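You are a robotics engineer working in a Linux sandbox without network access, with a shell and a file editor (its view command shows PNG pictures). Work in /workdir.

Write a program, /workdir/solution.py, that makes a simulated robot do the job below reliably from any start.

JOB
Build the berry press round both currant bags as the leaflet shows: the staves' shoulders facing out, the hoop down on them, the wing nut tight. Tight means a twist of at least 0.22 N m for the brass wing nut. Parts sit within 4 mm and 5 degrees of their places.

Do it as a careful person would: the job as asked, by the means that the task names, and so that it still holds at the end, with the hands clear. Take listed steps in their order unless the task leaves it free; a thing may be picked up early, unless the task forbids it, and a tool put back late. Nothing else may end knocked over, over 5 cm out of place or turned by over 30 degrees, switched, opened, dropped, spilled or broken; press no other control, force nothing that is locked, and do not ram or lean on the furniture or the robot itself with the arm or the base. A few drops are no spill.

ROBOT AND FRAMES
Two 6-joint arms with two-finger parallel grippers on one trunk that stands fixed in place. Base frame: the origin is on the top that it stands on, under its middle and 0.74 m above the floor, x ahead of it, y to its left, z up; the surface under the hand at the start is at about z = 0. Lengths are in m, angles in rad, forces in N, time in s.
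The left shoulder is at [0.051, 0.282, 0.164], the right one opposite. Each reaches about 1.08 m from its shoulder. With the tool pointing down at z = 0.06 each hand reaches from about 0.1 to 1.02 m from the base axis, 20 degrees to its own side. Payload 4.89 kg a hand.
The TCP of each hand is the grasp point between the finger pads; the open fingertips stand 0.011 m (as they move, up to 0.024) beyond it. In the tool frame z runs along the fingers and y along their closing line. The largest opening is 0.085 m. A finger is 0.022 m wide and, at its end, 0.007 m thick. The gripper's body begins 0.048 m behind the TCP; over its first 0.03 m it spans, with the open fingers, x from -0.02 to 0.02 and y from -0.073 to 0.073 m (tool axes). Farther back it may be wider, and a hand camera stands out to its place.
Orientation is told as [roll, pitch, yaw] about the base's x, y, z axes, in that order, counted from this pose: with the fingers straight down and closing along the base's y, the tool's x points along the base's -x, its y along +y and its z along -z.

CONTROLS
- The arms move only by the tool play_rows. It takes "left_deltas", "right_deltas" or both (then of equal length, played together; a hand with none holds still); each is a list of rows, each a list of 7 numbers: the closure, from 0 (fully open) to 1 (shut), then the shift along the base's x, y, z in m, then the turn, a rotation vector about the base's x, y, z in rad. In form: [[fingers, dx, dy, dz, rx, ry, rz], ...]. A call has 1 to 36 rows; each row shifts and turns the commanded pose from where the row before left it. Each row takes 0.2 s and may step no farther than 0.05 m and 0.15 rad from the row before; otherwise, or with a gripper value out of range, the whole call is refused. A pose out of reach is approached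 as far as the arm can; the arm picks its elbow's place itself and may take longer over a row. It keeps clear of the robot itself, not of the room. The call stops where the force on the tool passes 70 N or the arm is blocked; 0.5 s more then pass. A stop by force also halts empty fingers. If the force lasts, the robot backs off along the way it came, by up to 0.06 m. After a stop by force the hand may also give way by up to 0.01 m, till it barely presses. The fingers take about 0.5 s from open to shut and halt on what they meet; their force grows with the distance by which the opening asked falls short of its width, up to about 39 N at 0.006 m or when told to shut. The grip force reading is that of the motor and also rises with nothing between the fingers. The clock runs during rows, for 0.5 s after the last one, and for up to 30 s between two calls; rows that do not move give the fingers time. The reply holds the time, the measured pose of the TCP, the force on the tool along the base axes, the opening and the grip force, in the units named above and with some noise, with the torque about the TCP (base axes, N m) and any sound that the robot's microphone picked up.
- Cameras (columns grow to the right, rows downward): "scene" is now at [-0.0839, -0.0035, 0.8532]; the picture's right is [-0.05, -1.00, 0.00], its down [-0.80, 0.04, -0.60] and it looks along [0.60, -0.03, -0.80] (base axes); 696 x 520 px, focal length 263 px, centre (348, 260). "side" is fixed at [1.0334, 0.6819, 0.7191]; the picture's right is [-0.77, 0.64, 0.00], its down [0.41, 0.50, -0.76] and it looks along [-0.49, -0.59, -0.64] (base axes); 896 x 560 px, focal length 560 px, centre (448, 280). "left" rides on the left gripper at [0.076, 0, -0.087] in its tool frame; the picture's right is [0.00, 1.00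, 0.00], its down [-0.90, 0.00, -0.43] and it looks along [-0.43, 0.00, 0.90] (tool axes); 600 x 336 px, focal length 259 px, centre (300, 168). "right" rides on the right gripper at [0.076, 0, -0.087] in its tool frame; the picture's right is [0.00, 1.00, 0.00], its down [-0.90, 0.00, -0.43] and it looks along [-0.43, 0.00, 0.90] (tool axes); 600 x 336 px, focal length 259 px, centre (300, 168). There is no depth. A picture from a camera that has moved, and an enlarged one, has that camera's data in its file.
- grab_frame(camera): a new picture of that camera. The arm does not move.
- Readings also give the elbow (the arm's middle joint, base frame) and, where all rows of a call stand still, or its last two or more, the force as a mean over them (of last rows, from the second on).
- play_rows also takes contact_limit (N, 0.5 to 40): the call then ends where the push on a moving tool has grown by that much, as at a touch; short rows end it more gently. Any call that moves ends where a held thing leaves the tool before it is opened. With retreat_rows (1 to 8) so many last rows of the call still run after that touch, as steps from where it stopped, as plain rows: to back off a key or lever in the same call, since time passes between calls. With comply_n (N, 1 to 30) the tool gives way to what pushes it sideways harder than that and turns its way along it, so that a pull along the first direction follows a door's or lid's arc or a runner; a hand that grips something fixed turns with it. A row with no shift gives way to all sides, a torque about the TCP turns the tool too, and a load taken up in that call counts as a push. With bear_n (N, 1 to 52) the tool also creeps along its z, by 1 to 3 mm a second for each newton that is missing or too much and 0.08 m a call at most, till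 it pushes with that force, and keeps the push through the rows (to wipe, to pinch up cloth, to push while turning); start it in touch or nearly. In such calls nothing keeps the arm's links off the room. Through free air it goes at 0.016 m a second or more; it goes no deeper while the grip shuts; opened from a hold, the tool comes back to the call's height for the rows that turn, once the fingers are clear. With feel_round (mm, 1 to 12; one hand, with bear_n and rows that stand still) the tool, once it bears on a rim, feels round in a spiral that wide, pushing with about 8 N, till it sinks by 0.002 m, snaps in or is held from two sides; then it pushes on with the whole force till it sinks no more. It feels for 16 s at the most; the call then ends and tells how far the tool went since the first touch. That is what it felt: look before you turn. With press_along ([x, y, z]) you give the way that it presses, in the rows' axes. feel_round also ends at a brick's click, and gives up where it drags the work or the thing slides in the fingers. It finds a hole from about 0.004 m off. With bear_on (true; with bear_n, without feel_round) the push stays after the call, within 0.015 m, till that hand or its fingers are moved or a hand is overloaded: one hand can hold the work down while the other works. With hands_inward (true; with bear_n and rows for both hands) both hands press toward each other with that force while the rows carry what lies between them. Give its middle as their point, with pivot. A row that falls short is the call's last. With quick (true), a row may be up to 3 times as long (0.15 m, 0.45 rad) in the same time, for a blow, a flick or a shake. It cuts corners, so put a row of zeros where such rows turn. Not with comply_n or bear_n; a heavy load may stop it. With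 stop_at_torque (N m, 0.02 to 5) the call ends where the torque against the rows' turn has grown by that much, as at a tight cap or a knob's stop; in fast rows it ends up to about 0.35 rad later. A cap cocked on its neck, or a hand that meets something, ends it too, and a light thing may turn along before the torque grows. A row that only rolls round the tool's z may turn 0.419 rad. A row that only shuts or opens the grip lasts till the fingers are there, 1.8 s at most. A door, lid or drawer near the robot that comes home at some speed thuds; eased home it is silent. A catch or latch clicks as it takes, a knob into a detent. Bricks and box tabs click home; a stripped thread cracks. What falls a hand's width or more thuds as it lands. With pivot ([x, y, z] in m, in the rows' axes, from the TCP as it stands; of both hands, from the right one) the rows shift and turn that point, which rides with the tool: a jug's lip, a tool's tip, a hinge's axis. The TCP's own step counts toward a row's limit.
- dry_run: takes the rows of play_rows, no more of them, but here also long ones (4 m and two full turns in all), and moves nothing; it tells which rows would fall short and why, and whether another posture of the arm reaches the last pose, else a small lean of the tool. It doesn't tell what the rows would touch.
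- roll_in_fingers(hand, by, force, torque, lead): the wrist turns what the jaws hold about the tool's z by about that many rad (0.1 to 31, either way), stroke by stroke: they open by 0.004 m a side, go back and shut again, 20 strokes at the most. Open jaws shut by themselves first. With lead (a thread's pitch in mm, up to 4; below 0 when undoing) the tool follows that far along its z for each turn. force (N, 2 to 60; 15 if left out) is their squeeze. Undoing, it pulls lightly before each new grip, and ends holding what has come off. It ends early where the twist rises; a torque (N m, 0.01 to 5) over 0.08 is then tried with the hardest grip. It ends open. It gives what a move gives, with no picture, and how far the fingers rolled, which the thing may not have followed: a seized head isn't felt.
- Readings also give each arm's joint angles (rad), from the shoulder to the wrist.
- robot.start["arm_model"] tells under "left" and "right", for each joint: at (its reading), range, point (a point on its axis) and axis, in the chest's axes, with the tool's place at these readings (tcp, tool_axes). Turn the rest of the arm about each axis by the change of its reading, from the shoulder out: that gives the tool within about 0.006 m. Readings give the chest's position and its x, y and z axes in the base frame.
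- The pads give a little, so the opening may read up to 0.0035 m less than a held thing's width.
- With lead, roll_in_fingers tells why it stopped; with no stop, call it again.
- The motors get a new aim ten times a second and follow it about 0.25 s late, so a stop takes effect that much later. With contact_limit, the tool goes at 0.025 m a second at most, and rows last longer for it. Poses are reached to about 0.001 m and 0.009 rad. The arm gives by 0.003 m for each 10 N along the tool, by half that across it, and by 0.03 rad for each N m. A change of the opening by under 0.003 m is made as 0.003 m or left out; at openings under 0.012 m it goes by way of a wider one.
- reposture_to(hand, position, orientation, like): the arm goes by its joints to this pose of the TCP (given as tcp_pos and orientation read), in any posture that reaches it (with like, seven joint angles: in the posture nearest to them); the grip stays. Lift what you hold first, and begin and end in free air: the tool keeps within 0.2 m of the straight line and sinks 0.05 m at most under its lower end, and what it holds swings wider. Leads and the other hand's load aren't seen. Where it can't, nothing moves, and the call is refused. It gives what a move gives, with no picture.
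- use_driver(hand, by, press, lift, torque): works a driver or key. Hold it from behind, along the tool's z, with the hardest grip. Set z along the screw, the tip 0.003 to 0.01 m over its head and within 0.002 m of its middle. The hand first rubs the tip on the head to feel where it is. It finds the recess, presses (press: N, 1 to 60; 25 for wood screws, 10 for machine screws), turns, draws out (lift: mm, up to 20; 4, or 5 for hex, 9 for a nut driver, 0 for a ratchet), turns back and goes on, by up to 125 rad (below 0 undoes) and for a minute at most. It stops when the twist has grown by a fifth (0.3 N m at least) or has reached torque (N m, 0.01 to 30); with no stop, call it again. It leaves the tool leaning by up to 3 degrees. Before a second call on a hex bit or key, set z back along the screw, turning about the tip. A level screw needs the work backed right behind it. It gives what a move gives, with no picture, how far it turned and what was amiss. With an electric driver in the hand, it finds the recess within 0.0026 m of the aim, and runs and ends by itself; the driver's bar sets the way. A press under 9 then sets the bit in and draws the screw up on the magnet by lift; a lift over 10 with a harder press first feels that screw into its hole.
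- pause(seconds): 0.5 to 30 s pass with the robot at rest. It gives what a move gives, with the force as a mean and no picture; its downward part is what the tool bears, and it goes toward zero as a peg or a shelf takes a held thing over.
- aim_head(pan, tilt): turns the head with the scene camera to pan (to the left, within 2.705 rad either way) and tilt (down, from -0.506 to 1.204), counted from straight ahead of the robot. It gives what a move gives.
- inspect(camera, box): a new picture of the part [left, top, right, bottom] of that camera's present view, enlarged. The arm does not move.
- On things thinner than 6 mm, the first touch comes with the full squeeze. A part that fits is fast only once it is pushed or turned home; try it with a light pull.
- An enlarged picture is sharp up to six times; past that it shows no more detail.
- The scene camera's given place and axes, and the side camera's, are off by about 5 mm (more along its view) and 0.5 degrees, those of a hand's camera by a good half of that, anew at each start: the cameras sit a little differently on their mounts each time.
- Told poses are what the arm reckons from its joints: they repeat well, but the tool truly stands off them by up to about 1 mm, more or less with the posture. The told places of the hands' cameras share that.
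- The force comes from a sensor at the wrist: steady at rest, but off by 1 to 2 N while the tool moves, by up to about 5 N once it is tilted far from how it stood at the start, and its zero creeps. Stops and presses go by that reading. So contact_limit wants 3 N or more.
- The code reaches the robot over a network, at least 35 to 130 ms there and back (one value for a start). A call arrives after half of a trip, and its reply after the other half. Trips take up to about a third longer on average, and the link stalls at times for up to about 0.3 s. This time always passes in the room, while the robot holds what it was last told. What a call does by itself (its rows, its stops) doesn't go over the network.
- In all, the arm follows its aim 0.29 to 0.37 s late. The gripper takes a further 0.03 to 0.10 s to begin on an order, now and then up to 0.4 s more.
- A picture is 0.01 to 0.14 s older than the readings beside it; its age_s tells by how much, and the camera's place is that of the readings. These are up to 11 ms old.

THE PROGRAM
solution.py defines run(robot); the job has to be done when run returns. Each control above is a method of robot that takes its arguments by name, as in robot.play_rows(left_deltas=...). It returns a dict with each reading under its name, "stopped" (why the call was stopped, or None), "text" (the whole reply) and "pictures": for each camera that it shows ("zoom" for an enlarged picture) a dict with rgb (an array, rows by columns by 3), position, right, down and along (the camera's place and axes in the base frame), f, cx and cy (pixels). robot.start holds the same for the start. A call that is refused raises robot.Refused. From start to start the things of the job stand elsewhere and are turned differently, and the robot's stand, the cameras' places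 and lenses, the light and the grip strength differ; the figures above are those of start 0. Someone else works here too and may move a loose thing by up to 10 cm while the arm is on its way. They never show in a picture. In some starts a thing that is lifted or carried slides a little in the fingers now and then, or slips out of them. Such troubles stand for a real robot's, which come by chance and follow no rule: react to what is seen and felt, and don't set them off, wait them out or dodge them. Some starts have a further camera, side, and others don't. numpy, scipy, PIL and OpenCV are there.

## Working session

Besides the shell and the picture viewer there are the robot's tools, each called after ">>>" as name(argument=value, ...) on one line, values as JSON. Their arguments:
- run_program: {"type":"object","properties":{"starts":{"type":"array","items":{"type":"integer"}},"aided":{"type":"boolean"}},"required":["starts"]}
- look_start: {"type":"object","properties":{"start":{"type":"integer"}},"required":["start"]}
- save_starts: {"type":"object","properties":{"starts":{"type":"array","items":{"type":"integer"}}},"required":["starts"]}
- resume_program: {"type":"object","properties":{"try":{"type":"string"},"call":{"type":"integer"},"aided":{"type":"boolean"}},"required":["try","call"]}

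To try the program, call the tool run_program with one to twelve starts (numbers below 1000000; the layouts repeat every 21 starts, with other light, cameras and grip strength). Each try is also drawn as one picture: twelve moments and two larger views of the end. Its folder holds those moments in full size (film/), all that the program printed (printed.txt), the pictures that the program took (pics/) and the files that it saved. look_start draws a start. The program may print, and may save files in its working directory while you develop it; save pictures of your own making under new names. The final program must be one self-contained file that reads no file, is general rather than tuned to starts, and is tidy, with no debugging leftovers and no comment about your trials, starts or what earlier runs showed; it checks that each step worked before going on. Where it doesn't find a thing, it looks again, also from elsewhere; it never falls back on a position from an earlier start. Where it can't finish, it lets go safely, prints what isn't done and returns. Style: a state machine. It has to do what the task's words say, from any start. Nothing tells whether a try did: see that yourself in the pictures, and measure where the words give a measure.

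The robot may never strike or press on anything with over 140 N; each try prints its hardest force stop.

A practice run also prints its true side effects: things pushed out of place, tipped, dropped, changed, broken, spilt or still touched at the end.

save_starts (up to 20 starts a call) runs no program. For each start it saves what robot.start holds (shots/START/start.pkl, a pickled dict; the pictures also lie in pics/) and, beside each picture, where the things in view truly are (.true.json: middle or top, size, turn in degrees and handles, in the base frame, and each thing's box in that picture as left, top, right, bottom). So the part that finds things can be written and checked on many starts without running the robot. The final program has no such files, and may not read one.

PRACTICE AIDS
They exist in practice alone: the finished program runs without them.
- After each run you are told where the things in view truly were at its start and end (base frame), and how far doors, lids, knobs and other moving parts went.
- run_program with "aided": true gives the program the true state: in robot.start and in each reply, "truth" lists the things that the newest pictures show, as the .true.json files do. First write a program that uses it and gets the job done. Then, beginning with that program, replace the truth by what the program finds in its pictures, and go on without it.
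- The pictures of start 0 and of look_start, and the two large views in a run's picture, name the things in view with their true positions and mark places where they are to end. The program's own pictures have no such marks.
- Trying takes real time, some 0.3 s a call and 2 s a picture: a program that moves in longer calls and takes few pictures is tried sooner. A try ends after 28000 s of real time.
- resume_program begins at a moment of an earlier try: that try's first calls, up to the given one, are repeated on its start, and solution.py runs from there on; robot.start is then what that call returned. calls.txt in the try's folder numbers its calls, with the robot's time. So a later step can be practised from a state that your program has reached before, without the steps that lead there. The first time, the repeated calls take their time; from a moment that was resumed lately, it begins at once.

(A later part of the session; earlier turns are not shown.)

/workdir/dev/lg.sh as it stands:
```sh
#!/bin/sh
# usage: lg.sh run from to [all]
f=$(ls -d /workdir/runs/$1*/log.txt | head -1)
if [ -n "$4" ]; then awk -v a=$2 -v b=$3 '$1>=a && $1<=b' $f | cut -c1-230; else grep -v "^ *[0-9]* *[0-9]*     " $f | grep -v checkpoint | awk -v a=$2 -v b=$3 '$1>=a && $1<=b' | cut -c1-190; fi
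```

>>> run_program(starts=[22,23,24,34,35,29,40])

```text
start 22: the program ran to its end; ended at 1293 s after 653 calls; force stops 0; side effects: none; picture: runs/023_start22/film.png
truly, at the start (base frame, m): red press base middle [0.451, -0.058, 0.099], turned 89.0 degrees; oak press stave middle [0.526, -0.476, 0.056], turned -51.0 degrees; oak press stave middle [0.641, -0.378, 0.056], turned -16.0 degrees; oak press stave middle [0.402, -0.355, 0.056], turned -180.0 degrees; oak press stave middle [0.402, -0.299, 0.056], turned -180.0 degrees; oak press stave middle [0.342, -0.315, 0.048], turned 109.0 degrees; oak press stave middle [0.6, -0.581, 0.009], turned 59.0 degrees; oak press stave middle [0.641, -0.447, 0.056], turned -120.0 degrees; oak press stave middle [0.467, -0.355, 0.056], turned 0.0 degrees; oak press stave middle [0.467, -0.299, 0.056], turned 0.0 degrees; oak press stave middle [0.345, -0.222, 0.048], turned 97.0 degrees; muslin currant bag middle [0.663, -0.198, 0.039], turned -5.0 degrees; half-round press board middle [0.595, 0.391, 0.022], turned -168.0 degrees; dark press block middle [0.467, 0.384, 0.02], turned 87.0 degrees; muslin currant bag middle [0.513, -0.333, 0.043], turned -87.0 degrees; half-round press board middle [0.648, 0.128, 0.021], turned 111.0 degrees
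truly, at the end (base frame, m): red press base middle [0.451, -0.058, 0.099], turned 89.0 degrees; oak press stave middle [0.401, -0.111, 0.078], turned -126.0 degrees; oak press stave middle [0.505, -0.08, 0.078], turned -18.0 degrees; oak press stave middle [0.377, -0.078, 0.078], turned -162.0 degrees; oak press stave middle [0.505, -0.039, 0.078], turned 17.0 degrees; oak press stave middle [0.378, -0.037, 0.078], turned 160.0 degrees; oak press stave middle [0.441, -0.125, 0.078], turned -91.0 degrees; oak press stave middle [0.48, -0.113, 0.078], turned -55.0 degrees; oak press stave middle [0.482, -0.005, 0.078], turned 53.0 degrees; oak press stave middle [0.403, -0.004, 0.078], turned 125.0 degrees; oak press stave middle [0.442, 0.009, 0.078], turned 89.0 degrees; muslin currant bag middle [0.411, -0.06, 0.065], turned 87.0 degrees; half-round press board middle [0.409, -0.057, 0.114], turned 90.0 degrees; dark press block middle [0.441, -0.083, 0.14], turned 89.0 degrees; muslin currant bag middle [0.471, -0.059, 0.065], turned -91.0 degrees; half-round press board middle [0.473, -0.06, 0.114], turned -91.0 degrees
  final hoop 0 0.763 0.875 0.131
  final board 1 0.679 0.779 0.888
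  final board 0 0.695 0.55 0.548
  final block 1 0.771 1.12 0.723
  final block 0 0.659 0.776 0.344
  final plate 0 0.737 1.09 0.421
The press is built and its nut is tight.

start 23: the program ran to its end; ended at 1213 s after 718 calls; force stops 0; side effects: none; picture: runs/023_start23/film.png
truly, at the start (base frame, m): red press base middle [0.509, 0.033, 0.099], turned 85.0 degrees; oak press stave middle [0.32, -0.366, 0.009], turned -7.0 degrees; oak press stave middle [0.528, -0.277, 0.056], turned -179.0 degrees; oak press stave middle [0.403, -0.251, 0.056], turned -180.0 degrees; oak press stave middle [0.329, -0.142, 0.015], turned 96.0 degrees; oak press stave middle [0.403, -0.139, 0.056], turned -180.0 degrees; oak press stave middle [0.529, -0.455, 0.009], turned 98.0 degrees; oak press stave middle [0.617, -0.147, 0.056], turned -19.0 degrees; oak press stave middle [0.346, -0.231, 0.048], turned -94.0 degrees; oak press stave middle [0.468, -0.195, 0.056], turned 0.0 degrees; oak press stave middle [0.468, -0.139, 0.056], turned 0.0 degrees; muslin currant bag middle [0.547, -0.181, 0.043], turned 90.0 degrees; half-round press board middle [0.623, 0.506, 0.019], turned 41.0 degrees; dark press block middle [0.43, 0.51, 0.018], turned 50.0 degrees; muslin currant bag middle [0.574, -0.346, 0.043], turned 9.0 degrees; half-round press board middle [0.662, 0.226, 0.02], turned -164.0 degrees
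truly, at the end (base frame, m): red press base middle [0.509, 0.033, 0.099], turned 85.0 degrees; oak press stave middle [0.32, -0.366, 0.009], turned -7.0 degrees; oak press stave middle [0.477, -0.226, 0.031], turned 180.0 degrees; oak press stave middle [0.402, -0.251, 0.056], turned 180.0 degrees; oak press stave middle [0.33, -0.151, 0.015], turned 108.0 degrees; oak press stave middle [0.402, -0.139, 0.056], turned 180.0 degrees; oak press stave middle [0.523, -0.462, 0.009], turned 139.0 degrees; oak press stave middle [0.616, -0.147, 0.056], turned -20.0 degrees; oak press stave middle [0.346, -0.231, 0.048], turned -94.0 degrees; oak press stave middle [0.398, -0.195, 0.029], turned -20.0 degrees; oak press stave middle [0.584, -0.446, 0.048], turned 1.0 degrees; muslin currant bag middle [0.532, -0.342, 0.03], turned 0.0 degrees; half-round press board middle [0.623, 0.506, 0.019], turned 41.0 degrees; dark press block middle [0.43, 0.51, 0.018], turned 50.0 degrees; muslin currant bag middle [0.469, 0.036, 0.065], turned 85.0 degrees; half-round press board middle [0.662, 0.226, 0.02], turned -164.0 degrees
!! Setback the right arm did not arrive: stopped in row 6 (right hand): the held thing left the tool; the commanded pose is now the measured one
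!! Setback the bag is not where it was
!! Setback the right arm did not arrive: stopped in row 3 (right hand): the held thing left the tool; the commanded pose is now the measured one
!! Setback the bag is not where it was
!! Setback the bag is not where it was
!! Setback the bag is not where it was
!! Setback the bag is not where it was
!! Setback the bag is not where it was
!! Setback no bag is in sight
!! Setback the bag is not where it was
!! Setback the bag is not where it was
!! Setback the bag is not where it was
Not done: fitting the bag, fitting the stave, fitting the hoop, fitting the board, fitting the block, fitting the plate, fitting the nut, tightening the nut (the bag is not where it was).

start 24: the program ran to its end; ended at 1571 s after 858 calls; force stops 0; side effects: none; picture: runs/023_start24/film.png
truly, at the start (base frame, m): red press base middle [0.487, 0.082, 0.099], turned 93.0 degrees; oak press stave middle [0.306, -0.315, 0.009], turned -91.0 degrees; oak press stave middle [0.597, -0.07, 0.056], turned 24.0 degrees; oak press stave middle [0.402, -0.205, 0.056], turned -180.0 degrees; oak press stave middle [0.362, -0.091, 0.048], turned 170.0 degrees; oak press stave middle [0.3, -0.184, 0.009], turned 1.0 degrees; oak press stave middle [0.499, -0.253, 0.056], turned -79.0 degrees; oak press stave middle [0.607, -0.3, 0.056], turned -105.0 degrees; oak press stave middle [0.467, -0.205, 0.056], turned 0.0 degrees; oak press stave middle [0.402, -0.101, 0.056], turned 2.0 degrees; oak press stave middle [0.35, -0.229, 0.048], turned -21.0 degrees; muslin currant bag middle [0.556, -0.156, 0.043], turned -91.0 degrees; half-round press board middle [0.636, 0.557, 0.022], turned 48.0 degrees; dark press block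 middle [0.465, 0.562, 0.018], turned -53.0 degrees; muslin currant bag middle [0.55, -0.275, 0.043], turned -90.0 degrees; half-round press board middle [0.623, 0.323, 0.022], turned -85.0 degrees
truly, at the end (base frame, m): red press base middle [0.487, 0.082, 0.099], turned 93.0 degrees; oak press stave middle [0.44, 0.026, 0.078], turned -122.0 degrees; oak press stave middle [0.474, 0.149, 0.078], turned 94.0 degrees; oak press stave middle [0.436, 0.134, 0.078], turned 129.0 degrees; oak press stave middle [0.52, 0.029, 0.078], turned -51.0 degrees; oak press stave middle [0.481, 0.015, 0.078], turned -88.0 degrees; oak press stave middle [0.54, 0.105, 0.078], turned 21.0 degrees; oak press stave middle [0.542, 0.064, 0.078], turned -16.0 degrees; oak press stave middle [0.514, 0.138, 0.078], turned 57.0 degrees; oak press stave middle [0.415, 0.058, 0.078], turned -159.0 degrees; oak press stave middle [0.413, 0.1, 0.078], turned 165.0 degrees; muslin currant bag middle [0.508, 0.085, 0.065], turned -89.0 degrees; half-round press board middle [0.509, 0.084, 0.114], turned -87.0 degrees; dark press block middle [0.481, 0.059, 0.14], turned 92.0 degrees; muslin currant bag middle [0.448, 0.08, 0.065], turned 93.0 degrees; half-round press board middle [0.446, 0.081, 0.114], turned 93.0 degrees
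!! Setback the bag is not where it was
!! Setback the stave is not where it was
  final hoop 0 0.736 0.821 0.438
  final board 0 0.721 1.15 0.549
  final board 1 0.695 0.626 0.807
  final block 0 0.668 2.78 1.23
  final block 1 0.725 1.43 0.707
  final plate 0 0.766 0.955 0.676
The press is built and its nut is tight.

start 34: the program ran to its end; ended at 1542 s after 759 calls; force stops 0; side effects: none; picture: runs/023_start34/film.png
truly, at the start (base frame, m): red press base middle [0.472, 0.1, 0.099], turned 90.0 degrees; oak press stave middle [0.441, -0.435, 0.01], turned 164.0 degrees; oak press stave middle [0.469, -0.05, 0.048], turned 93.0 degrees; oak press stave middle [0.314, -0.231, 0.009], turned -63.0 degrees; oak press stave middle [0.402, -0.149, 0.056], turned -180.0 degrees; oak press stave middle [0.346, -0.092, 0.048], turned -175.0 degrees; oak press stave middle [0.595, -0.277, 0.056], turned 72.0 degrees; oak press stave middle [0.363, -0.025, 0.013], turned 90.0 degrees; oak press stave middle [0.434, -0.21, 0.056], turned -143.0 degrees; oak press stave middle [0.467, -0.149, 0.056], turned 0.0 degrees; oak press stave middle [0.347, -0.154, 0.048], turned 2.0 degrees; muslin currant bag middle [0.547, -0.112, 0.043], turned 48.0 degrees; half-round press board middle [0.659, 0.555, 0.018], turned -83.0 degrees; dark press block middle [0.491, 0.562, 0.019], turned 114.0 degrees; muslin currant bag middle [0.581, -0.364, 0.041], turned -50.0 degrees; half-round press board middle [0.654, 0.399, 0.02], turned -161.0 degrees
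truly, at the end (base frame, m): red press base middle [0.472, 0.1, 0.099], turned 90.0 degrees; oak press stave middle [0.462, 0.033, 0.078], turned -90.0 degrees; oak press stave middle [0.462, 0.167, 0.078], turned 90.0 degrees; oak press stave middle [0.501, 0.046, 0.078], turned -55.0 degrees; oak press stave middle [0.398, 0.121, 0.078], turned 162.0 degrees; oak press stave middle [0.423, 0.154, 0.078], turned 126.0 degrees; oak press stave middle [0.398, 0.079, 0.078], turned -161.0 degrees; oak press stave middle [0.423, 0.046, 0.078], turned -125.0 degrees; oak press stave middle [0.526, 0.079, 0.078], turned -18.0 degrees; oak press stave middle [0.501, 0.155, 0.078], turned 54.0 degrees; oak press stave middle [0.526, 0.121, 0.078], turned 18.0 degrees; muslin currant bag middle [0.492, 0.099, 0.065], turned -90.0 degrees; half-round press board middle [0.431, 0.1, 0.114], turned 90.0 degrees; dark press block middle [0.463, 0.126, 0.14], turned -90.0 degrees; muslin currant bag middle [0.432, 0.102, 0.065], turned 90.0 degrees; half-round press board middle [0.495, 0.099, 0.114], turned -90.0 degrees
  final hoop 0 0.754 1.18 0.51
  final board 1 0.728 1.26 0.505
  final board 0 0.686 1.17 0.595
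  final block 0 0.639 0.845 0.719
  final block 1 0.743 1.56 0.558
  final plate 0 0.786 1.16 0.469
The press is built and its nut is tight.

start 35: the program ran to its end; ended at 1533 s after 933 calls; force stops 0; side effects: none; picture: runs/023_start35/film.png
truly, at the start (base frame, m): red press base middle [0.509, -0.003, 0.099], turned 91.0 degrees; oak press stave middle [0.567, -0.532, 0.009], turned 66.0 degrees; oak press stave middle [0.313, -0.429, 0.009], turned -34.0 degrees; oak press stave middle [0.352, -0.319, 0.048], turned -130.0 degrees; oak press stave middle [0.355, -0.182, 0.048], turned -149.0 degrees; oak press stave middle [0.402, -0.193, 0.056], turned -180.0 degrees; oak press stave middle [0.505, -0.464, 0.048], turned 92.0 degrees; oak press stave middle [0.547, -0.288, 0.056], turned -172.0 degrees; oak press stave middle [0.467, -0.305, 0.056], turned 0.0 degrees; oak press stave middle [0.467, -0.249, 0.056], turned 0.0 degrees; oak press stave middle [0.467, -0.193, 0.056], turned 0.0 degrees; muslin currant bag middle [0.579, -0.181, 0.043], turned 147.0 degrees; half-round press board middle [0.636, 0.467, 0.02], turned -65.0 degrees; dark press block middle [0.515, 0.439, 0.02], turned -175.0 degrees; muslin currant bag middle [0.55, -0.375, 0.043], turned -90.0 degrees; half-round press board middle [0.648, 0.216, 0.022], turned -69.0 degrees
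truly, at the end (base frame, m): red press base middle [0.509, -0.003, 0.099], turned 91.0 degrees; oak press stave middle [0.567, -0.532, 0.009], turned 66.0 degrees; oak press stave middle [0.313, -0.429, 0.009], turned -34.0 degrees; oak press stave middle [0.352, -0.319, 0.048], turned -130.0 degrees; oak press stave middle [0.355, -0.182, 0.048], turned -149.0 degrees; oak press stave middle [0.402, -0.193, 0.056], turned -180.0 degrees; oak press stave middle [0.495, -0.529, 0.009], turned 62.0 degrees; oak press stave middle [0.542, -0.278, 0.056], turned -154.0 degrees; oak press stave middle [0.467, -0.305, 0.056], turned 0.0 degrees; oak press stave middle [0.467, -0.249, 0.056], turned 0.0 degrees; oak press stave middle [0.467, -0.193, 0.056], turned 0.0 degrees; muslin currant bag middle [0.528, -0.001, 0.065], turned -89.0 degrees; half-round press board middle [0.636, 0.467, 0.02], turned -65.0 degrees; dark press block middle [0.515, 0.439, 0.02], turned -175.0 degrees; muslin currant bag middle [0.586, -0.355, 0.03], turned -90.0 degrees; half-round press board middle [0.648, 0.216, 0.022], turned -69.0 degrees
!! Setback the bag is not where it was
!! Setback no bag is in sight
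!! Setback the bag is not where it was
!! Setback the bag is not where it was
!! Setback the bag is not where it was
!! Setback the bag is not where it was
!! Setback the bag is not where it was
!! Setback the bag is not where it was
!! Setback no bag is in sight
!! Setback the bag is not where it was
!! Setback the bag is not where it was
Not done: fitting the bag, fitting the stave, fitting the hoop, fitting the board, fitting the block, fitting the plate, fitting the nut, tightening the nut (the bag is not where it was).

start 29: the program ran to its end; ended at 1959 s after 1027 calls; force stops 0; side effects: none; picture: runs/023_start29/film.png
truly, at the start (base frame, m): red press base middle [0.482, -0.055, 0.099], turned 90.0 degrees; oak press stave middle [0.402, -0.467, 0.056], turned 180.0 degrees; oak press stave middle [0.538, -0.289, 0.056], turned -172.0 degrees; oak press stave middle [0.322, -0.227, 0.048], turned 94.0 degrees; oak press stave middle [0.402, -0.299, 0.056], turned 180.0 degrees; oak press stave middle [0.353, -0.291, 0.048], turned -105.0 degrees; oak press stave middle [0.519, -0.489, 0.056], turned 170.0 degrees; oak press stave middle [0.623, -0.454, 0.056], turned 153.0 degrees; oak press stave middle [0.347, -0.345, 0.048], turned -74.0 degrees; oak press stave middle [0.467, -0.299, 0.056], turned 0.0 degrees; oak press stave middle [0.434, -0.242, 0.056], turned 102.0 degrees; muslin currant bag middle [0.62, -0.225, 0.043], turned -150.0 degrees; half-round press board middle [0.617, 0.388, 0.022], turned 55.0 degrees; dark press block middle [0.397, 0.389, 0.02], turned 15.0 degrees; muslin currant bag middle [0.517, -0.384, 0.043], turned 108.0 degrees; half-round press board middle [0.609, 0.183, 0.022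], turned -90.0 degrees
truly, at the end (base frame, m): red press base middle [0.482, -0.055, 0.099], turned 90.0 degrees; oak press stave middle [0.408, -0.076, 0.078], turned -161.0 degrees; oak press stave middle [0.511, 0.0, 0.078], turned 54.0 degrees; oak press stave middle [0.472, -0.122, 0.078], turned -90.0 degrees; oak press stave middle [0.536, -0.034, 0.078], turned 19.0 degrees; oak press stave middle [0.408, -0.035, 0.078], turned 162.0 degrees; oak press stave middle [0.433, -0.109, 0.078], turned -125.0 degrees; oak press stave middle [0.512, -0.109, 0.078], turned -53.0 degrees; oak press stave middle [0.536, -0.075, 0.078], turned -17.0 degrees; oak press stave middle [0.432, -0.001, 0.078], turned 127.0 degrees; oak press stave middle [0.471, 0.013, 0.078], turned 90.0 degrees; muslin currant bag middle [0.502, -0.056, 0.065], turned -91.0 degrees; half-round press board middle [0.505, -0.057, 0.114], turned -91.0 degrees; dark press block middle [0.473, -0.03, 0.14], turned -153.0 degrees; muslin currant bag middle [0.442, -0.053, 0.065], turned 91.0 degrees; half-round press board middle [0.438, -0.056, 0.114], turned 91.0 degrees
!! Setback the right arm did not arrive: stopped in row 8 (right hand): the held thing left the tool; the commanded pose is now the measured one
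!! Setback the left arm did not arrive: stopped in row 22 (left hand): the held thing left the tool; the commanded pose is now the measured one
!! Setback the press's base is not where it was
!! Setback the press's base is not where it was
!! Setback the press's base is not where it was
!! Setback the press's base is not where it was
!! Setback the press's base is not where it was
!! Setback the press's base is not where it was
!! Setback the left arm did not arrive: stopped in row 14 (left hand): the held thing left the tool; the commanded pose is now the measured one
!! Setback the press's base is not where it was
!! Setback the press's base is not where it was
!! Setback the left arm did not arrive: stopped in row 17 (left hand): the held thing left the tool; the commanded pose is now the measured one
  final hoop 0 0.699 1.13 1.39
  final board 0 0.666 1.46 0.64
  final board 1 0.703 2.82 1.17
  final block 0 0.644 0.609 0.93
  final block 1 0.729 2 0.591
  final plate 0 0.76 1.25 0.802
The press is built and its nut is tight.

start 40: the program ran to its end; ended at 1411 s after 692 calls; force stops 0; side effects: none; picture: runs/023_start40/film.png
truly, at the start (base frame, m): red press base middle [0.452, 0.036, 0.099], turned 90.0 degrees; oak press stave middle [0.624, -0.328, 0.056], turned -60.0 degrees; oak press stave middle [0.402, -0.311, 0.056], turned 180.0 degrees; oak press stave middle [0.402, -0.255, 0.056], turned -180.0 degrees; oak press stave middle [0.402, -0.199, 0.056], turned -180.0 degrees; oak press stave middle [0.36, -0.223, 0.048], turned -12.0 degrees; oak press stave middle [0.473, -0.45, 0.015], turned -22.0 degrees; oak press stave middle [0.31, -0.347, 0.009], turned 28.0 degrees; oak press stave middle [0.467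, -0.255, 0.056], turned 0.0 degrees; oak press stave middle [0.434, -0.146, 0.056], turned 5.0 degrees; oak press stave middle [0.348, -0.121, 0.048], turned 166.0 degrees; muslin currant bag middle [0.527, -0.155, 0.043], turned 70.0 degrees; half-round press board middle [0.608, 0.471, 0.022], turned 179.0 degrees; dark press block middle [0.397, 0.508, 0.02], turned 1.0 degrees; muslin currant bag middle [0.55, -0.325, 0.043], turned -90.0 degrees; half-round press board middle [0.659, 0.259, 0.02], turned -152.0 degrees
truly, at the end (base frame, m): red press base middle [0.452, 0.036, 0.099], turned 90.0 degrees; oak press stave middle [0.482, -0.018, 0.078], turned -55.0 degrees; oak press stave middle [0.379, 0.015, 0.078], turned -162.0 degrees; oak press stave middle [0.506, 0.016, 0.078], turned -18.0 degrees; oak press stave middle [0.403, 0.09, 0.078], turned 127.0 degrees; oak press stave middle [0.506, 0.058, 0.078], turned 18.0 degrees; oak press stave middle [0.442, -0.031, 0.078], turned -90.0 degrees; oak press stave middle [0.404, -0.018, 0.078], turned -125.0 degrees; oak press stave middle [0.378, 0.057, 0.078], turned 163.0 degrees; oak press stave middle [0.442, 0.103, 0.078], turned 91.0 degrees; oak press stave middle [0.481, 0.091, 0.078], turned 54.0 degrees; muslin currant bag middle [0.471, 0.037, 0.065], turned -90.0 degrees; half-round press board middle [0.409, 0.036, 0.114], turned 90.0 degrees; dark press block middle [0.443, 0.011, 0.14], turned 91.0 degrees; muslin currant bag middle [0.412, 0.036, 0.065], turned 89.0 degrees; half-round press board middle [0.475, 0.035, 0.114], turned -89.0 degrees
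!! Setback the stave is not where it was
  final hoop 0 0.77 0.84 0.261
  final board 1 0.72 1.94 0.206
  final board 0 0.737 1.02 0.652
  final block 0 0.709 1.19 0.278
  final block 1 0.807 0.931 0.482
  final plate 0 0.777 0.849 0.866
The press is built and its nut is tight.
```

```bash
cd /workdir; sh dev/lg.sh 023_start35 90 460 | grep -v "  base\|audit" | cut -c1-170; ls runs/023_start35/o0[1-4]*
```

```text
  91   124 mount left 6 [-1.4 -1.5 5.2] [-0.164 0.113 0.291] 0.937 [0.499 -0.002] 90.3
  91   138 stock left missing {}
  91   142 == bag 1 right [0.58 -0.183 0.046] merit 0.903 16 10 give 0 t 102.4
  95   152   seen 0.673 newest 0.673 [-1.2 2.5 -0.1] 0.666 tilt 0.867 z 10.7
  98   154   seen 0.755 newest 0.823 [-0.2 -0.5 -1.8] 0.551 tilt 0.319 z 9.2
  98   159 == bag 1 right [0.579 -0.181 0.044] merit 0.903 16 10 give 0 t 169.2
 101   162   seen 0.689 newest 0.689 [0.088 0.049 -0.003] 0.163 tilt 0.473 z 9.11
 104   164   seen 0.781 newest 0.846 [-0.086 -0.061 -0.09] 0.139 tilt 0.353 z 9.12
 107   167   gripped 0.1 28.1 [0.7 0.2 2.4]
 110   175   in hand 0.862 0.818 [0.402 -0.378 0.27] [0.34 0.183 0.668] 42.1
 114   185   lowered [0.3 0.2 1.3] [0.5 1.1 -0.7] [-0.09 0.05 -0.01] True
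 121   192   seen 0.813 newest 0.722 [-0.4 1.1 1.2] 0.346 tilt 0.325 z 31.1
 121   192   misfit 2.04 0.354
 121   195 == bag None right [0.55 -0.376 0.045] merit 1.14 16 10 give 0 t 215.4
 124   201   seen 0.632 newest 0.632 [1.4 1.7 -0.2] 1.38 tilt 177.8 z 8.82
 127   204   seen 0.696 newest 0.762 [-0.349 -0.404 -0.751] 0.77 tilt 178.4 z 8.48
 130   207   gripped -1.5 28.2 [1.9 0 -0.5]
 134   218   in hand 0.863 0.77 [-1 1.8 0.2] [-0.7 0 -1.6] 42.1
 137   222   lowered [0.2 0.3 1.1] [1.7 2 -2] [0.24 0.29 0.42] True
 143   230   seen 0.319 newest 0.238 [-2.1 -6.6 0.3] 0.581 tilt 89.8 z 8.2
 143   230 !! Setback the bag is not where it was
 145   232 leaflet 0.761 [0.296 -0.009] -3.72
 171   256   again stave 0.595
 171   256   again stave 0.215
 171   256   again stave 0.543
 171   256   again stave 0.456
 171   256   again stave 0.552
 171   257   again stave 0.55
 171   257   again stave 0.678
 171   257   again stave 0.492
 171   257   again stave 0.504
 171   257   again stave 0.486
 171   257   again plate 0.666
 171   282 stock right missing {'bag': 1}
 197   315   again nut 0.605
 197   315   again hoop 0.645
 197   315   again board 0.664
 197   315   again board 0.663
 197   315   again block 0.605
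 197   315   again block 0.617
 197   337 stock left missing {'bag': 1}
 222   370   again nut 0.612
 222   370   again hoop 0.684
 222   370   again board 0.633
 222   371   again board 0.712
 222   371   again block 0.582
 222   371   again block 0.588
 222   403 stock left missing {'bag': 1}
 248   434   again stave 0.627
 248   434   again stave 0.607
 248   434   again stave 0.583
 248   434   again stave 0.669
 248   434   again stave 0.613
 248   434   again stave 0.637
 248   434   again stave 0.579
 248   434   again stave 0.621
 248   434   again stave 0.555
 248   434   again plate 0.745
 248   435   again stave 0.636
 248   461 stock right missing {'bag': 1}
 248   461 !! Setback no bag is in sight
 249   470 leaflet 0.749 [0.295 -0.009] -3.74
 264   480 no route right [0.633 -0.25 0.386]
 264   480 no route right [0.531 0.012 0.4]
 264   484   again stave 0.7
 264   484   again stave 0.614
 264   484   again stave 0.53
 264   484   again stave 0.57
 264   484   again stave 0.568
 264   484   again stave 0.701
 264   484   again stave 0.549
 264   484   again stave 0.569
 264   484   again stave 0.577
 264   484   again plate 0.757
 264   484   again stave 0.684
 264   492 stock right missing {}
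 264   495 == bag None right [0.555 -0.43 0.034] merit 1.14 16 10 give 0 t 447.8
 267   502   seen 0.547 newest 0.547 [-1.3 -0.3 0] 0.946 tilt 86.6 z 11
 270   505   seen 0.549 newest 0.479 [1 -0.9 -2.1] 0.927 tilt 87 z 9.18
 273   507   gripped 1.3 27.7 [0.5 1 0.1]
 276   514   in hand 0.624 0.719 [-0.7 1.1 3.8] [2.6 -1.1 0.3] 71.3
 279   518   lowered [0.142 0.295 0.685] [1.4 1.5 -2.4] [0.27 0.14 0.24] True
 285   523   seen 0.221 newest 0.214 [3.7 2.3 -0.1] 0.639 tilt 90 z 7.78
 285   523 !! Setback the bag is not where it was
 287   525 leaflet 0.76 [0.295 -0.01] -3.74
 312   548   again stave 0.521
 312   548   again stave 0.525
 312   548   again stave 0.453
 312   548   again stave 0.507
 312   548   again stave 0.502
 312   548   again stave 0.595
 312   548   again stave 0.525
 312   548   again stave 0.507
 312   549   again stave 0.595
 312   549   again plate 0.547
 312   549   again stave 0.594
 312   571 stock right missing {'bag': 1}
 338   599   again nut 0.595
 338   599   again hoop 0.659
 338   599   again board 0.634
 338   599   again board 0.687
 338   600   again block 0.585
 338   600   again block 0.635
 338   625 stock left missing {'bag': 1}
 363   657   again nut 0.588
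 363   657   again hoop 0.627
 363   657   again board 0.658
 363   657   again board 0.618
 363   657   again block 0.574
 363   657   again block 0.605
 363   684 stock left missing {'bag': 1}
 389   712   again stave 0.615
 389   712   again stave 0.575
 389   712   again stave 0.469
 389   712   again stave 0.591
 389   712   again stave 0.567
 389   713   again stave 0.71
 389   713   again stave 0.486
 389   713   again stave 0.532
 389   713   again stave 0.644
 389   713   again plate 0.604
 389   714   again stave 0.701
 389   726 stock right missing {}
 389   731 == bag None right [0.593 -0.368 0.032] merit 0.912 16 10 give 0 t 641.0
 392   740   seen 0.64 newest 0.64 [-1 -1.8 0.4] 0.738 tilt 88.7 z 10.2
 395   742   seen 0.735 newest 0.759 [2.3 0.8 -1.6] 0.955 tilt 89.3 z 8.91
 398   744   gripped -0.1 27.2 [0.6 1 -0.9]
 401   751   in hand 0.735 0.743 [-1.1 -1.2 3.2] [-0.37 -0.52 0.341] 69.9
 404   754   lowered [0.331 0.122 0.73] [0.9 2.1 -1.5] [0.1 0.13 0.2] True
 410   759   seen 0.204 newest 0.197 [3 1.3 0.1] 0.614 tilt 90 z 8.08
 410   759 !! Setback the bag is not where it was
 412   761 leaflet 0.764 [0.296 -0.009] -3.73
 437   782   again stave 0.629
 437   782   again stave 0.442
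 437   782   again stave 0.572
 437   782   again stave 0.635
 437   782   again stave 0.608
 437   782   again stave 0.65
 437   782   again stave 0.578
 437   783   again stave 0.619
 437   783   again stave 0.611
 437   783   again plate 0.57
 437   783   again stave 0.639
 437   796 stock right missing {}
 437   801 == bag None right [0.587 -0.355 0.028] merit 1.05 16 10 give 0 t 717.0
 440   810   seen 0.7 newest 0.7 [-1.4 0.7 0.2] 0.647 tilt 89.3 z 6.63
 443   812   seen 0.723 newest 0.671 [-0.4 -1 1.4] 0.838 tilt 89.5 z 8.14
 446   815   gripped -0.1 28.1 [1 0.6 -0.8]
 450   823   in hand 0.753 0.709 [-0 0.8 1.2] [0.295 -0.079 0.582] 69.9
 453   825   lowered [-0.1 -0.9 1.2] [1 1.9 -2.6] [0.25 0.08 0.19] True
 459   830   seen 0.193 newest 0.165 [0.4 0.55 -0.422] 0.328 tilt 90 z 7.66
 459   830 !! Setback the bag is not where it was
runs/023_start35/o0104_approach.jpg
runs/023_start35/o0110_held.jpg
runs/023_start35/o0111_base.jpg
runs/023_start35/o0120_base.jpg
runs/023_start35/o0121_put.jpg
runs/023_start35/o0127_approach.jpg
runs/023_start35/o0134_held.jpg
runs/023_start35/o0143_lost.jpg
runs/023_start35/o0171_stock.jpg
runs/023_start35/o0197_stock.jpg
runs/023_start35/o0222_stock.jpg
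runs/023_start35/o0248_stock.jpg
runs/023_start35/o0264_stock.jpg
runs/023_start35/o0270_approach.jpg
runs/023_start35/o0276_held.jpg
runs/023_start35/o0285_lost.jpg
runs/023_start35/o0312_stock.jpg
runs/023_start35/o0338_stock.jpg
runs/023_start35/o0363_stock.jpg
runs/023_start35/o0389_stock.jpg
runs/023_start35/o0395_approach.jpg
runs/023_start35/o0401_held.jpg
runs/023_start35/o0410_lost.jpg
runs/023_start35/o0437_stock.jpg
runs/023_start35/o0443_approach.jpg
runs/023_start35/o0450_held.jpg
runs/023_start35/o0459_lost.jpg
runs/023_start35/o0476_stock.jpg
runs/023_start35/o0492_stock.jpg
```

```bash
cd /workdir && cat dev/mont.py; cd runs/023_start35 && python -c "
import sys; sys.path.insert(0,'/workdir/dev')
import cv2, numpy as np
fs=['o0127_approach','o0134_held','o0143_lost','o0270_approach','o0276_held','o0285_lost','o0443_approach','o0459_lost']
ims=[cv2.imread(f+'.jpg') for f in fs]
rows=[np.hstack(ims[i:i+2]) for i in range(0,8,2)]
cv2.imwrite('/workdir/dev/m.png',np.vstack(rows))"; sed -n 25,45p log.txt | cut -c1-150
```

```text
from PIL import Image, ImageDraw
import numpy as np
def mont(ims,path='/tmp/a.png',cols=3,scale=1.0,labels=None):
    ims=[Image.fromarray(np.ascontiguousarray(i)) if isinstance(i,np.ndarray) else i for i in ims]
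    w=int(max(i.size[0] for i in ims)*scale); h=int(max(i.size[1] for i in ims)*scale)
    rows=-(-len(ims)//cols)
    W=Image.new('RGB',(w*min(cols,len(ims)),h*rows))
    for k,i in enumerate(ims):
        i=i.resize((int(i.size[0]*scale),int(i.size[1]*scale)),Image.LANCZOS)
        if labels: ImageDraw.Draw(i).text((3,3),str(labels[k]),fill='yellow')
        W.paste(i,((k%cols)*w,(k//cols)*h))
    W.save(path)
  47    47     right 12 {} at [563.2 19.5 293.1] roll 1.83 F [-0.2 1.1 1.3] T [-0.11 -0.04 0.05] w 85.3 None
  49    51     right 34 {} at [508.7 45.1 294.2] roll -1.95 F [0.2 0.7 -0.1] T [-0.09 0 0.04] w 85.3 None
  51    54     right 19 {} at [587.4 -69.2 279.5] roll -0.0281 F [1.8 1.6 -1.7] T [-0.11 0.38 0.32] w 85.3 None
  52    55 mount right 6 [-2.3 -1.4 0.3] [0.185 -0.026 0.243] 0.902 [0.499 -0.004] 90.3
  52    61       search bag False 0.618 0.608 0.499
  52    62       search bag False 0.583 0.608 0.499
  52    63       search bag False 0.58 0.499 0.644
  52    65       search bag False 0.463 0.131 0.316
  52    66       search bag False 0.422 0.608 0.499
  52    68       search bag False 0.373 0.608 0.499
  52    68       search bag False 0.321 0.131 0.325
  52    69       search bag False 0.301 0.115 0.296
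  52    70       search stave False 0.734 0.606 0.579
  52    70       search stave False 0.702 0.513 0.74
  52    71       search stave False 0.695 0.597 0.572
  52    72       search stave False 0.664 0.624 0.506
  52    73       search stave False 0.664 0.635 0.576
  52    74       search stave False 0.701 0.638 0.566
  52    75       search stave False 0.639 0.519 0.636
  52    76       search stave False 0.633 0.596 0.551
  52    78       search stave False 0.657 0.591 0.575
```

View /workdir/dev/m.png

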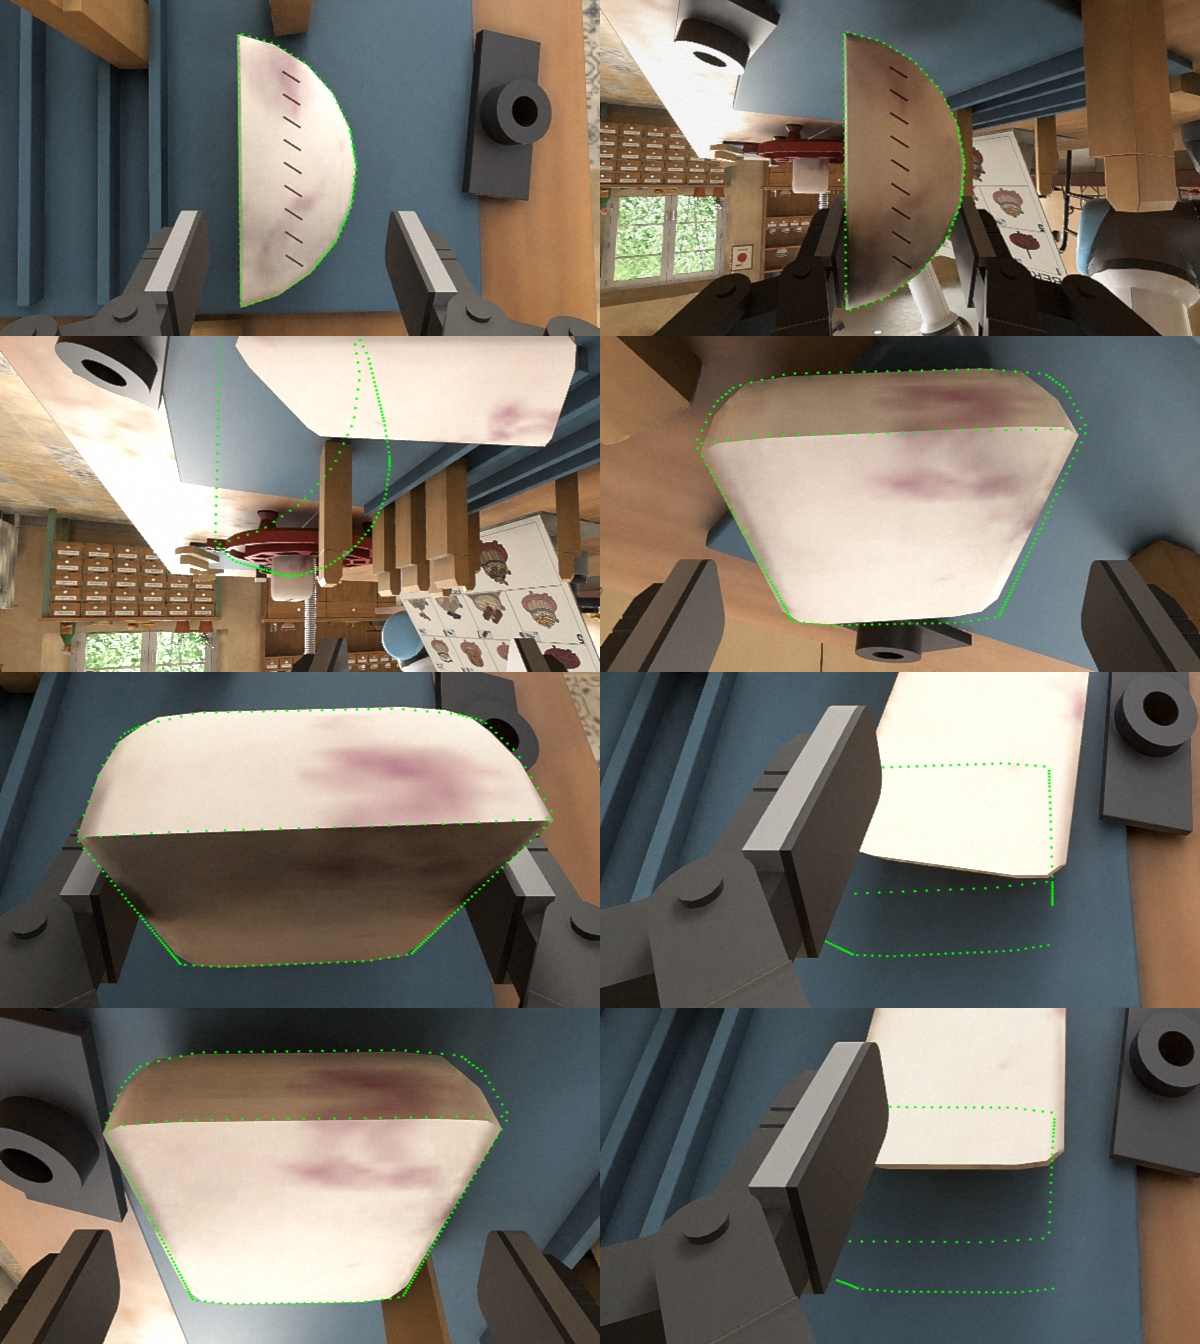

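```bash
cd /workdir && sh dev/lg.sh 023_start23 90 420 | grep -v "  base\|audit\|again\|leaflet" | cut -c1-150 | head -90; grep -B3 "held thing left" runs/023_start23/log.txt | cut -c1-200
```

```text
  91   121 mount left 6 [1.1 1.7 5.9] [0.055 -0.17 -0.098] 0.964 [0.499 0.033] 85.5
  91   131 stock left missing {}
  91   134 == bag 0 right [0.547 -0.181 0.044] merit 0.903 16 10 give 0 t 97.2
  95   144   seen 0.885 newest 0.885 [0.273 0.782 -0.03] 0.181 tilt 1.12 z 8.71
  98   147   seen 0.878 newest 0.836 [-0.153 0.14 -0.361] 0.161 tilt 1.01 z 8.43
 101   149   gripped -0.5 38.2 [1.7 -0.5 0.3]
 103   153 !! Setback the right arm did not arrive: stopped in row 6 (right hand): the held thing left the tool; the commanded pose is now the measure
 132   192 stock right missing {}
 132   195 == bag 0 right [0.573 -0.346 0.044] merit 0.903 16 10 give 0 t 196.7
 135   204   seen 0.702 newest 0.702 [0.04 0.676 0.08] 0.569 tilt 0.529 z 9.08
 138   207   seen 0.757 newest 0.832 [-0.07 -0.252 -0.498] 0.258 tilt 0.409 z 8.57
 141   210   gripped -0.5 38.1 [0.4 -0.3 0.3]
 144   217   in hand 0.819 0.784 [0 0.9 0.3] [-0.436 0.191 -0.571] 41.5
 148   228   lowered [-0.1 -0.3 0.9] [0.2 -0.7 -0.8] [0.19 0.03 0] True
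 155   234   seen 0.789 newest 0.702 [0.2 0.5 1.1] 0.156 tilt 0.142 z 31
 155   234   misfit 1.4 0.147
 155   243 == stave None right [0.468 -0.139 0.057] merit 1.14 16 10 give 0 t 258.3
 158   250   seen 0.815 newest 0.815 [-0.9 1.1 -0] 0.936 tilt 0.693 z 8.49
 161   252   seen 0.849 newest 0.772 [0.566 -0.237 -0.737] 0.415 tilt 1.06 z 7.67
 164   255   gripped 0 39.1 [0.9 -0.4 0.2]
 167   262   in hand 0.719 0.831 [0.3 0.5 4.4] [0.374 0.531 0.18] 30
 170   266   lowered [-0.109 0.538 -0.507] [0.5 -0.8 1.4] [0.06 0.07 0.01] True
 176   271   seen 0.907 newest 0.888 [-0.439 0.089 0.184] 0.643 tilt 0.0358 z 0.178
 176   273 == bag None right [0.499 -0.2 0.039] merit 1.05 16 10 give 0 t 303.9
 179   278   seen 0.649 newest 0.649 [5.2 2.8 0.4] 0.593 tilt 72.1 z 10.4
 179   280 == bag None right [0.504 -0.198 0.04] merit 0.606 16 10 give 0 t 314.2
 182   283   seen 0.694 newest 0.694 [0.324 0.652 0.311] 0.469 tilt 71.7 z 10.5
 185   290   seen 0.614 newest 0.543 [-1.5 -2.1 -0] 1.79 tilt 71.1 z 10.5
 188   293   gripped 0.1 38.8 [1.9 -1 1.6]
 191   301   in hand 0.321 0.717 [2.6 -1.3 8.5] [0.322 -0.043 -0.139] 70.1
 194   304   lowered [-0 -0.5 1.2] [1 -0.2 2.8] [0.05 -0.09 -0.03] True
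 200   310   seen 0.294 newest 0.245 [-5.7 2.5 -0] 0.273 tilt 90 z 7.97
 200   310 !! Setback the bag is not where it was
 227   369 stock right missing {}
 227   372 == bag None right [0.547 -0.342 0.029] merit 0.839 16 10 give 0 t 371.1
 230   382   seen 0.563 newest 0.563 [-0.4 1 0] 0.68 tilt 88.5 z 6.48
 233   385   seen 0.587 newest 0.564 [-3.1 -0.2 0.2] 0.667 tilt 89 z 6.89
 233   400 == stave None right [0.528 -0.278 0.057] merit 1.14 16 10 give 0 t 405.2
 235   407 !! Setback the right arm did not arrive: stopped in row 3 (right hand): the held thing left the tool; the commanded pose is now the measure
 253   421 no route right [0.633 -0.25 0.386]
 253   421 no route right [0.531 0.012 0.4]
 253   427 stock right missing {}
 253   430 == bag None right [0.543 -0.348 0.029] merit 0.773 10 10 give 0 t 435.2
 256   435   seen 0.602 newest 0.602 [-0.6 1 0] 0.145 tilt 89.3 z 7.34
 259   438   seen 0.672 newest 0.661 [-1 -0.1 1.2] 1.51 tilt 89.5 z 8.69
 262   440   gripped 0.1 38 [1.9 -0.4 1.1]
 265   448   in hand 0.68 0.648 [-0.9 -0.7 -1.4] [0.76 0.186 -0.266] 70.1
 269   453   lowered [0.3 -0.6 3] [-0.3 -0.2 1.3] [-0.06 -0.02 0.02] True
 275   458   seen 0.28 newest 0.197 [-0.8 0.5 -0.5] 0.947 tilt 89.9 z 7.33
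 275   458 !! Setback the bag is not where it was
 302   494 stock right missing {}
 302   497 == bag None right [0.565 -0.284 0.03] merit 1.05 16 10 give 0 t 501.1
 305   507   seen 0.756 newest 0.756 [-0.594 0.151 0.199] 0.262 tilt 94 z 6.82
 308   509   seen 0.775 newest 0.716 [-0.1 -1.1 1.2] 0.723 tilt 93.7 z 8.11
 311   512   gripped 0.1 39.1 [-0.2 -2.3 3.2]
 314   519   in hand 0.773 0.716 [0.4 1.7 0.9] [-0.744 0.391 0.347] 70.1
 317   524   lowered [0.326 -0.273 0.799] [1.3 -0.5 2.4] [0.02 -0.01 -0.12] True
 323   529   seen 0.287 newest 0.354 [-4.4 3.4 -0.1] 0.201 tilt 90 z 7.78
 323   529 !! Setback the bag is not where it was
 350   565 stock right missing {}
 350   567 == bag None right [0.537 -0.342 0.032] merit 1.14 16 10 give 0 t 578.8
 353   577   seen 0.698 newest 0.698 [-0.4 3.8 -0.1] 1.28 tilt 89.1 z 9.88
 353   581 == bag None right [0.536 -0.338 0.032] merit 1.14 16 10 give 0 t 602.4
 356   583   seen 0.713 newest 0.713 [-0.294 0.149 0.077] 0.474 tilt 89.5 z 10.1
 359   585   seen 0.633 newest 0.55 [0.264 -0.241 -0.736] 0.162 tilt 89.6 z 9.42
 362   588   gripped 0.1 38.2 [-0.1 -0.7 0.5]
 365   593   in hand 0.733 0.722 [0.4 0.5 1.9] [-0.029 -0.323 -0.09] 70.1
 369   598   lowered [0.1 0.2 2.2] [1.2 -0.4 2.9] [0.01 -0.07 -0.05] True
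 375   604   seen 0.226 newest 0.194 [-2.7 3.7 -0] 0.0995 tilt 89.9 z 7.91
 375   604 !! Setback the bag is not where it was
 402   645 stock right missing {}
 402   650 == bag None right [0.529 -0.343 0.029] merit 1.01 16 10 give 0 t 657.2
 405   657   seen 0.622 newest 0.622 [0.3 1.5 0.1] 0.321 tilt 88.7 z 7.37
 408   659   seen 0.625 newest 0.507 [0.5 0.3 2] 0.264 tilt 88.8 z 9.4
 411   661   gripped 0.1 38.9 [0.2 -0.6 4.2]
 414   668   in hand 0.782 0.607 [-1.3 -1.4 -0.2] [-0.663 -0.063 -0.314] 70.1
 417   672   lowered [-0.2 -0.3 1.3] [0.5 -0.5 2.1] [0.11 -0.08 -0.11] True
 101   149     right 3 {} at [548.0 -209.0 76.4] roll -1.6 F [1.7 -0.5 0.3] T [0.05 0.21 0.06] w 41.5 None
 101   149   gripped -0.5 38.2 [1.7 -0.5 0.3]
 102   151     right 6 {'contact_limit': 20} at [547.6 -208.9 96.7] roll -1.6 F [0.8 -0.9 -2.6] T [0.06 0.11 0.01] w 41.5 None
 103   153     right 20 {} at [547.7 -208.8 256.2] roll -1.6 F [0.7 0 -0.5] T [0.01 0.1 -0.01] w 0 stopped in row 6 (right hand): the held thing left the tool; the commanded pose is now the measured o
 103   153 !! Setback the right arm did not arrive: stopped in row 6 (right hand): the held thing left the tool; the commanded pose is now the measured one
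--
 233   385 checkpoint  1
 233   400 == stave None right [0.528 -0.278 0.057] merit 1.14 16 10 give 0 t 405.2
 234   406     right 3 {} at [561.1 -340.2 75] roll 0.0191 F [3 2.9 14.4] T [-0.13 0.23 0.1] w 35.3 None
 235   407     right 23 {} at [559.5 -341.4 125.1] roll 0.0214 F [1.1 -0.5 1.2] T [0.05 0.04 -0.05] w 34.3 stopped in row 3 (right hand): the held thing left the tool; the commanded pose is now the me
 235   407 !! Setback the right arm did not arrive: stopped in row 3 (right hand): the held thing left the tool; the commanded pose is now the measured one
```

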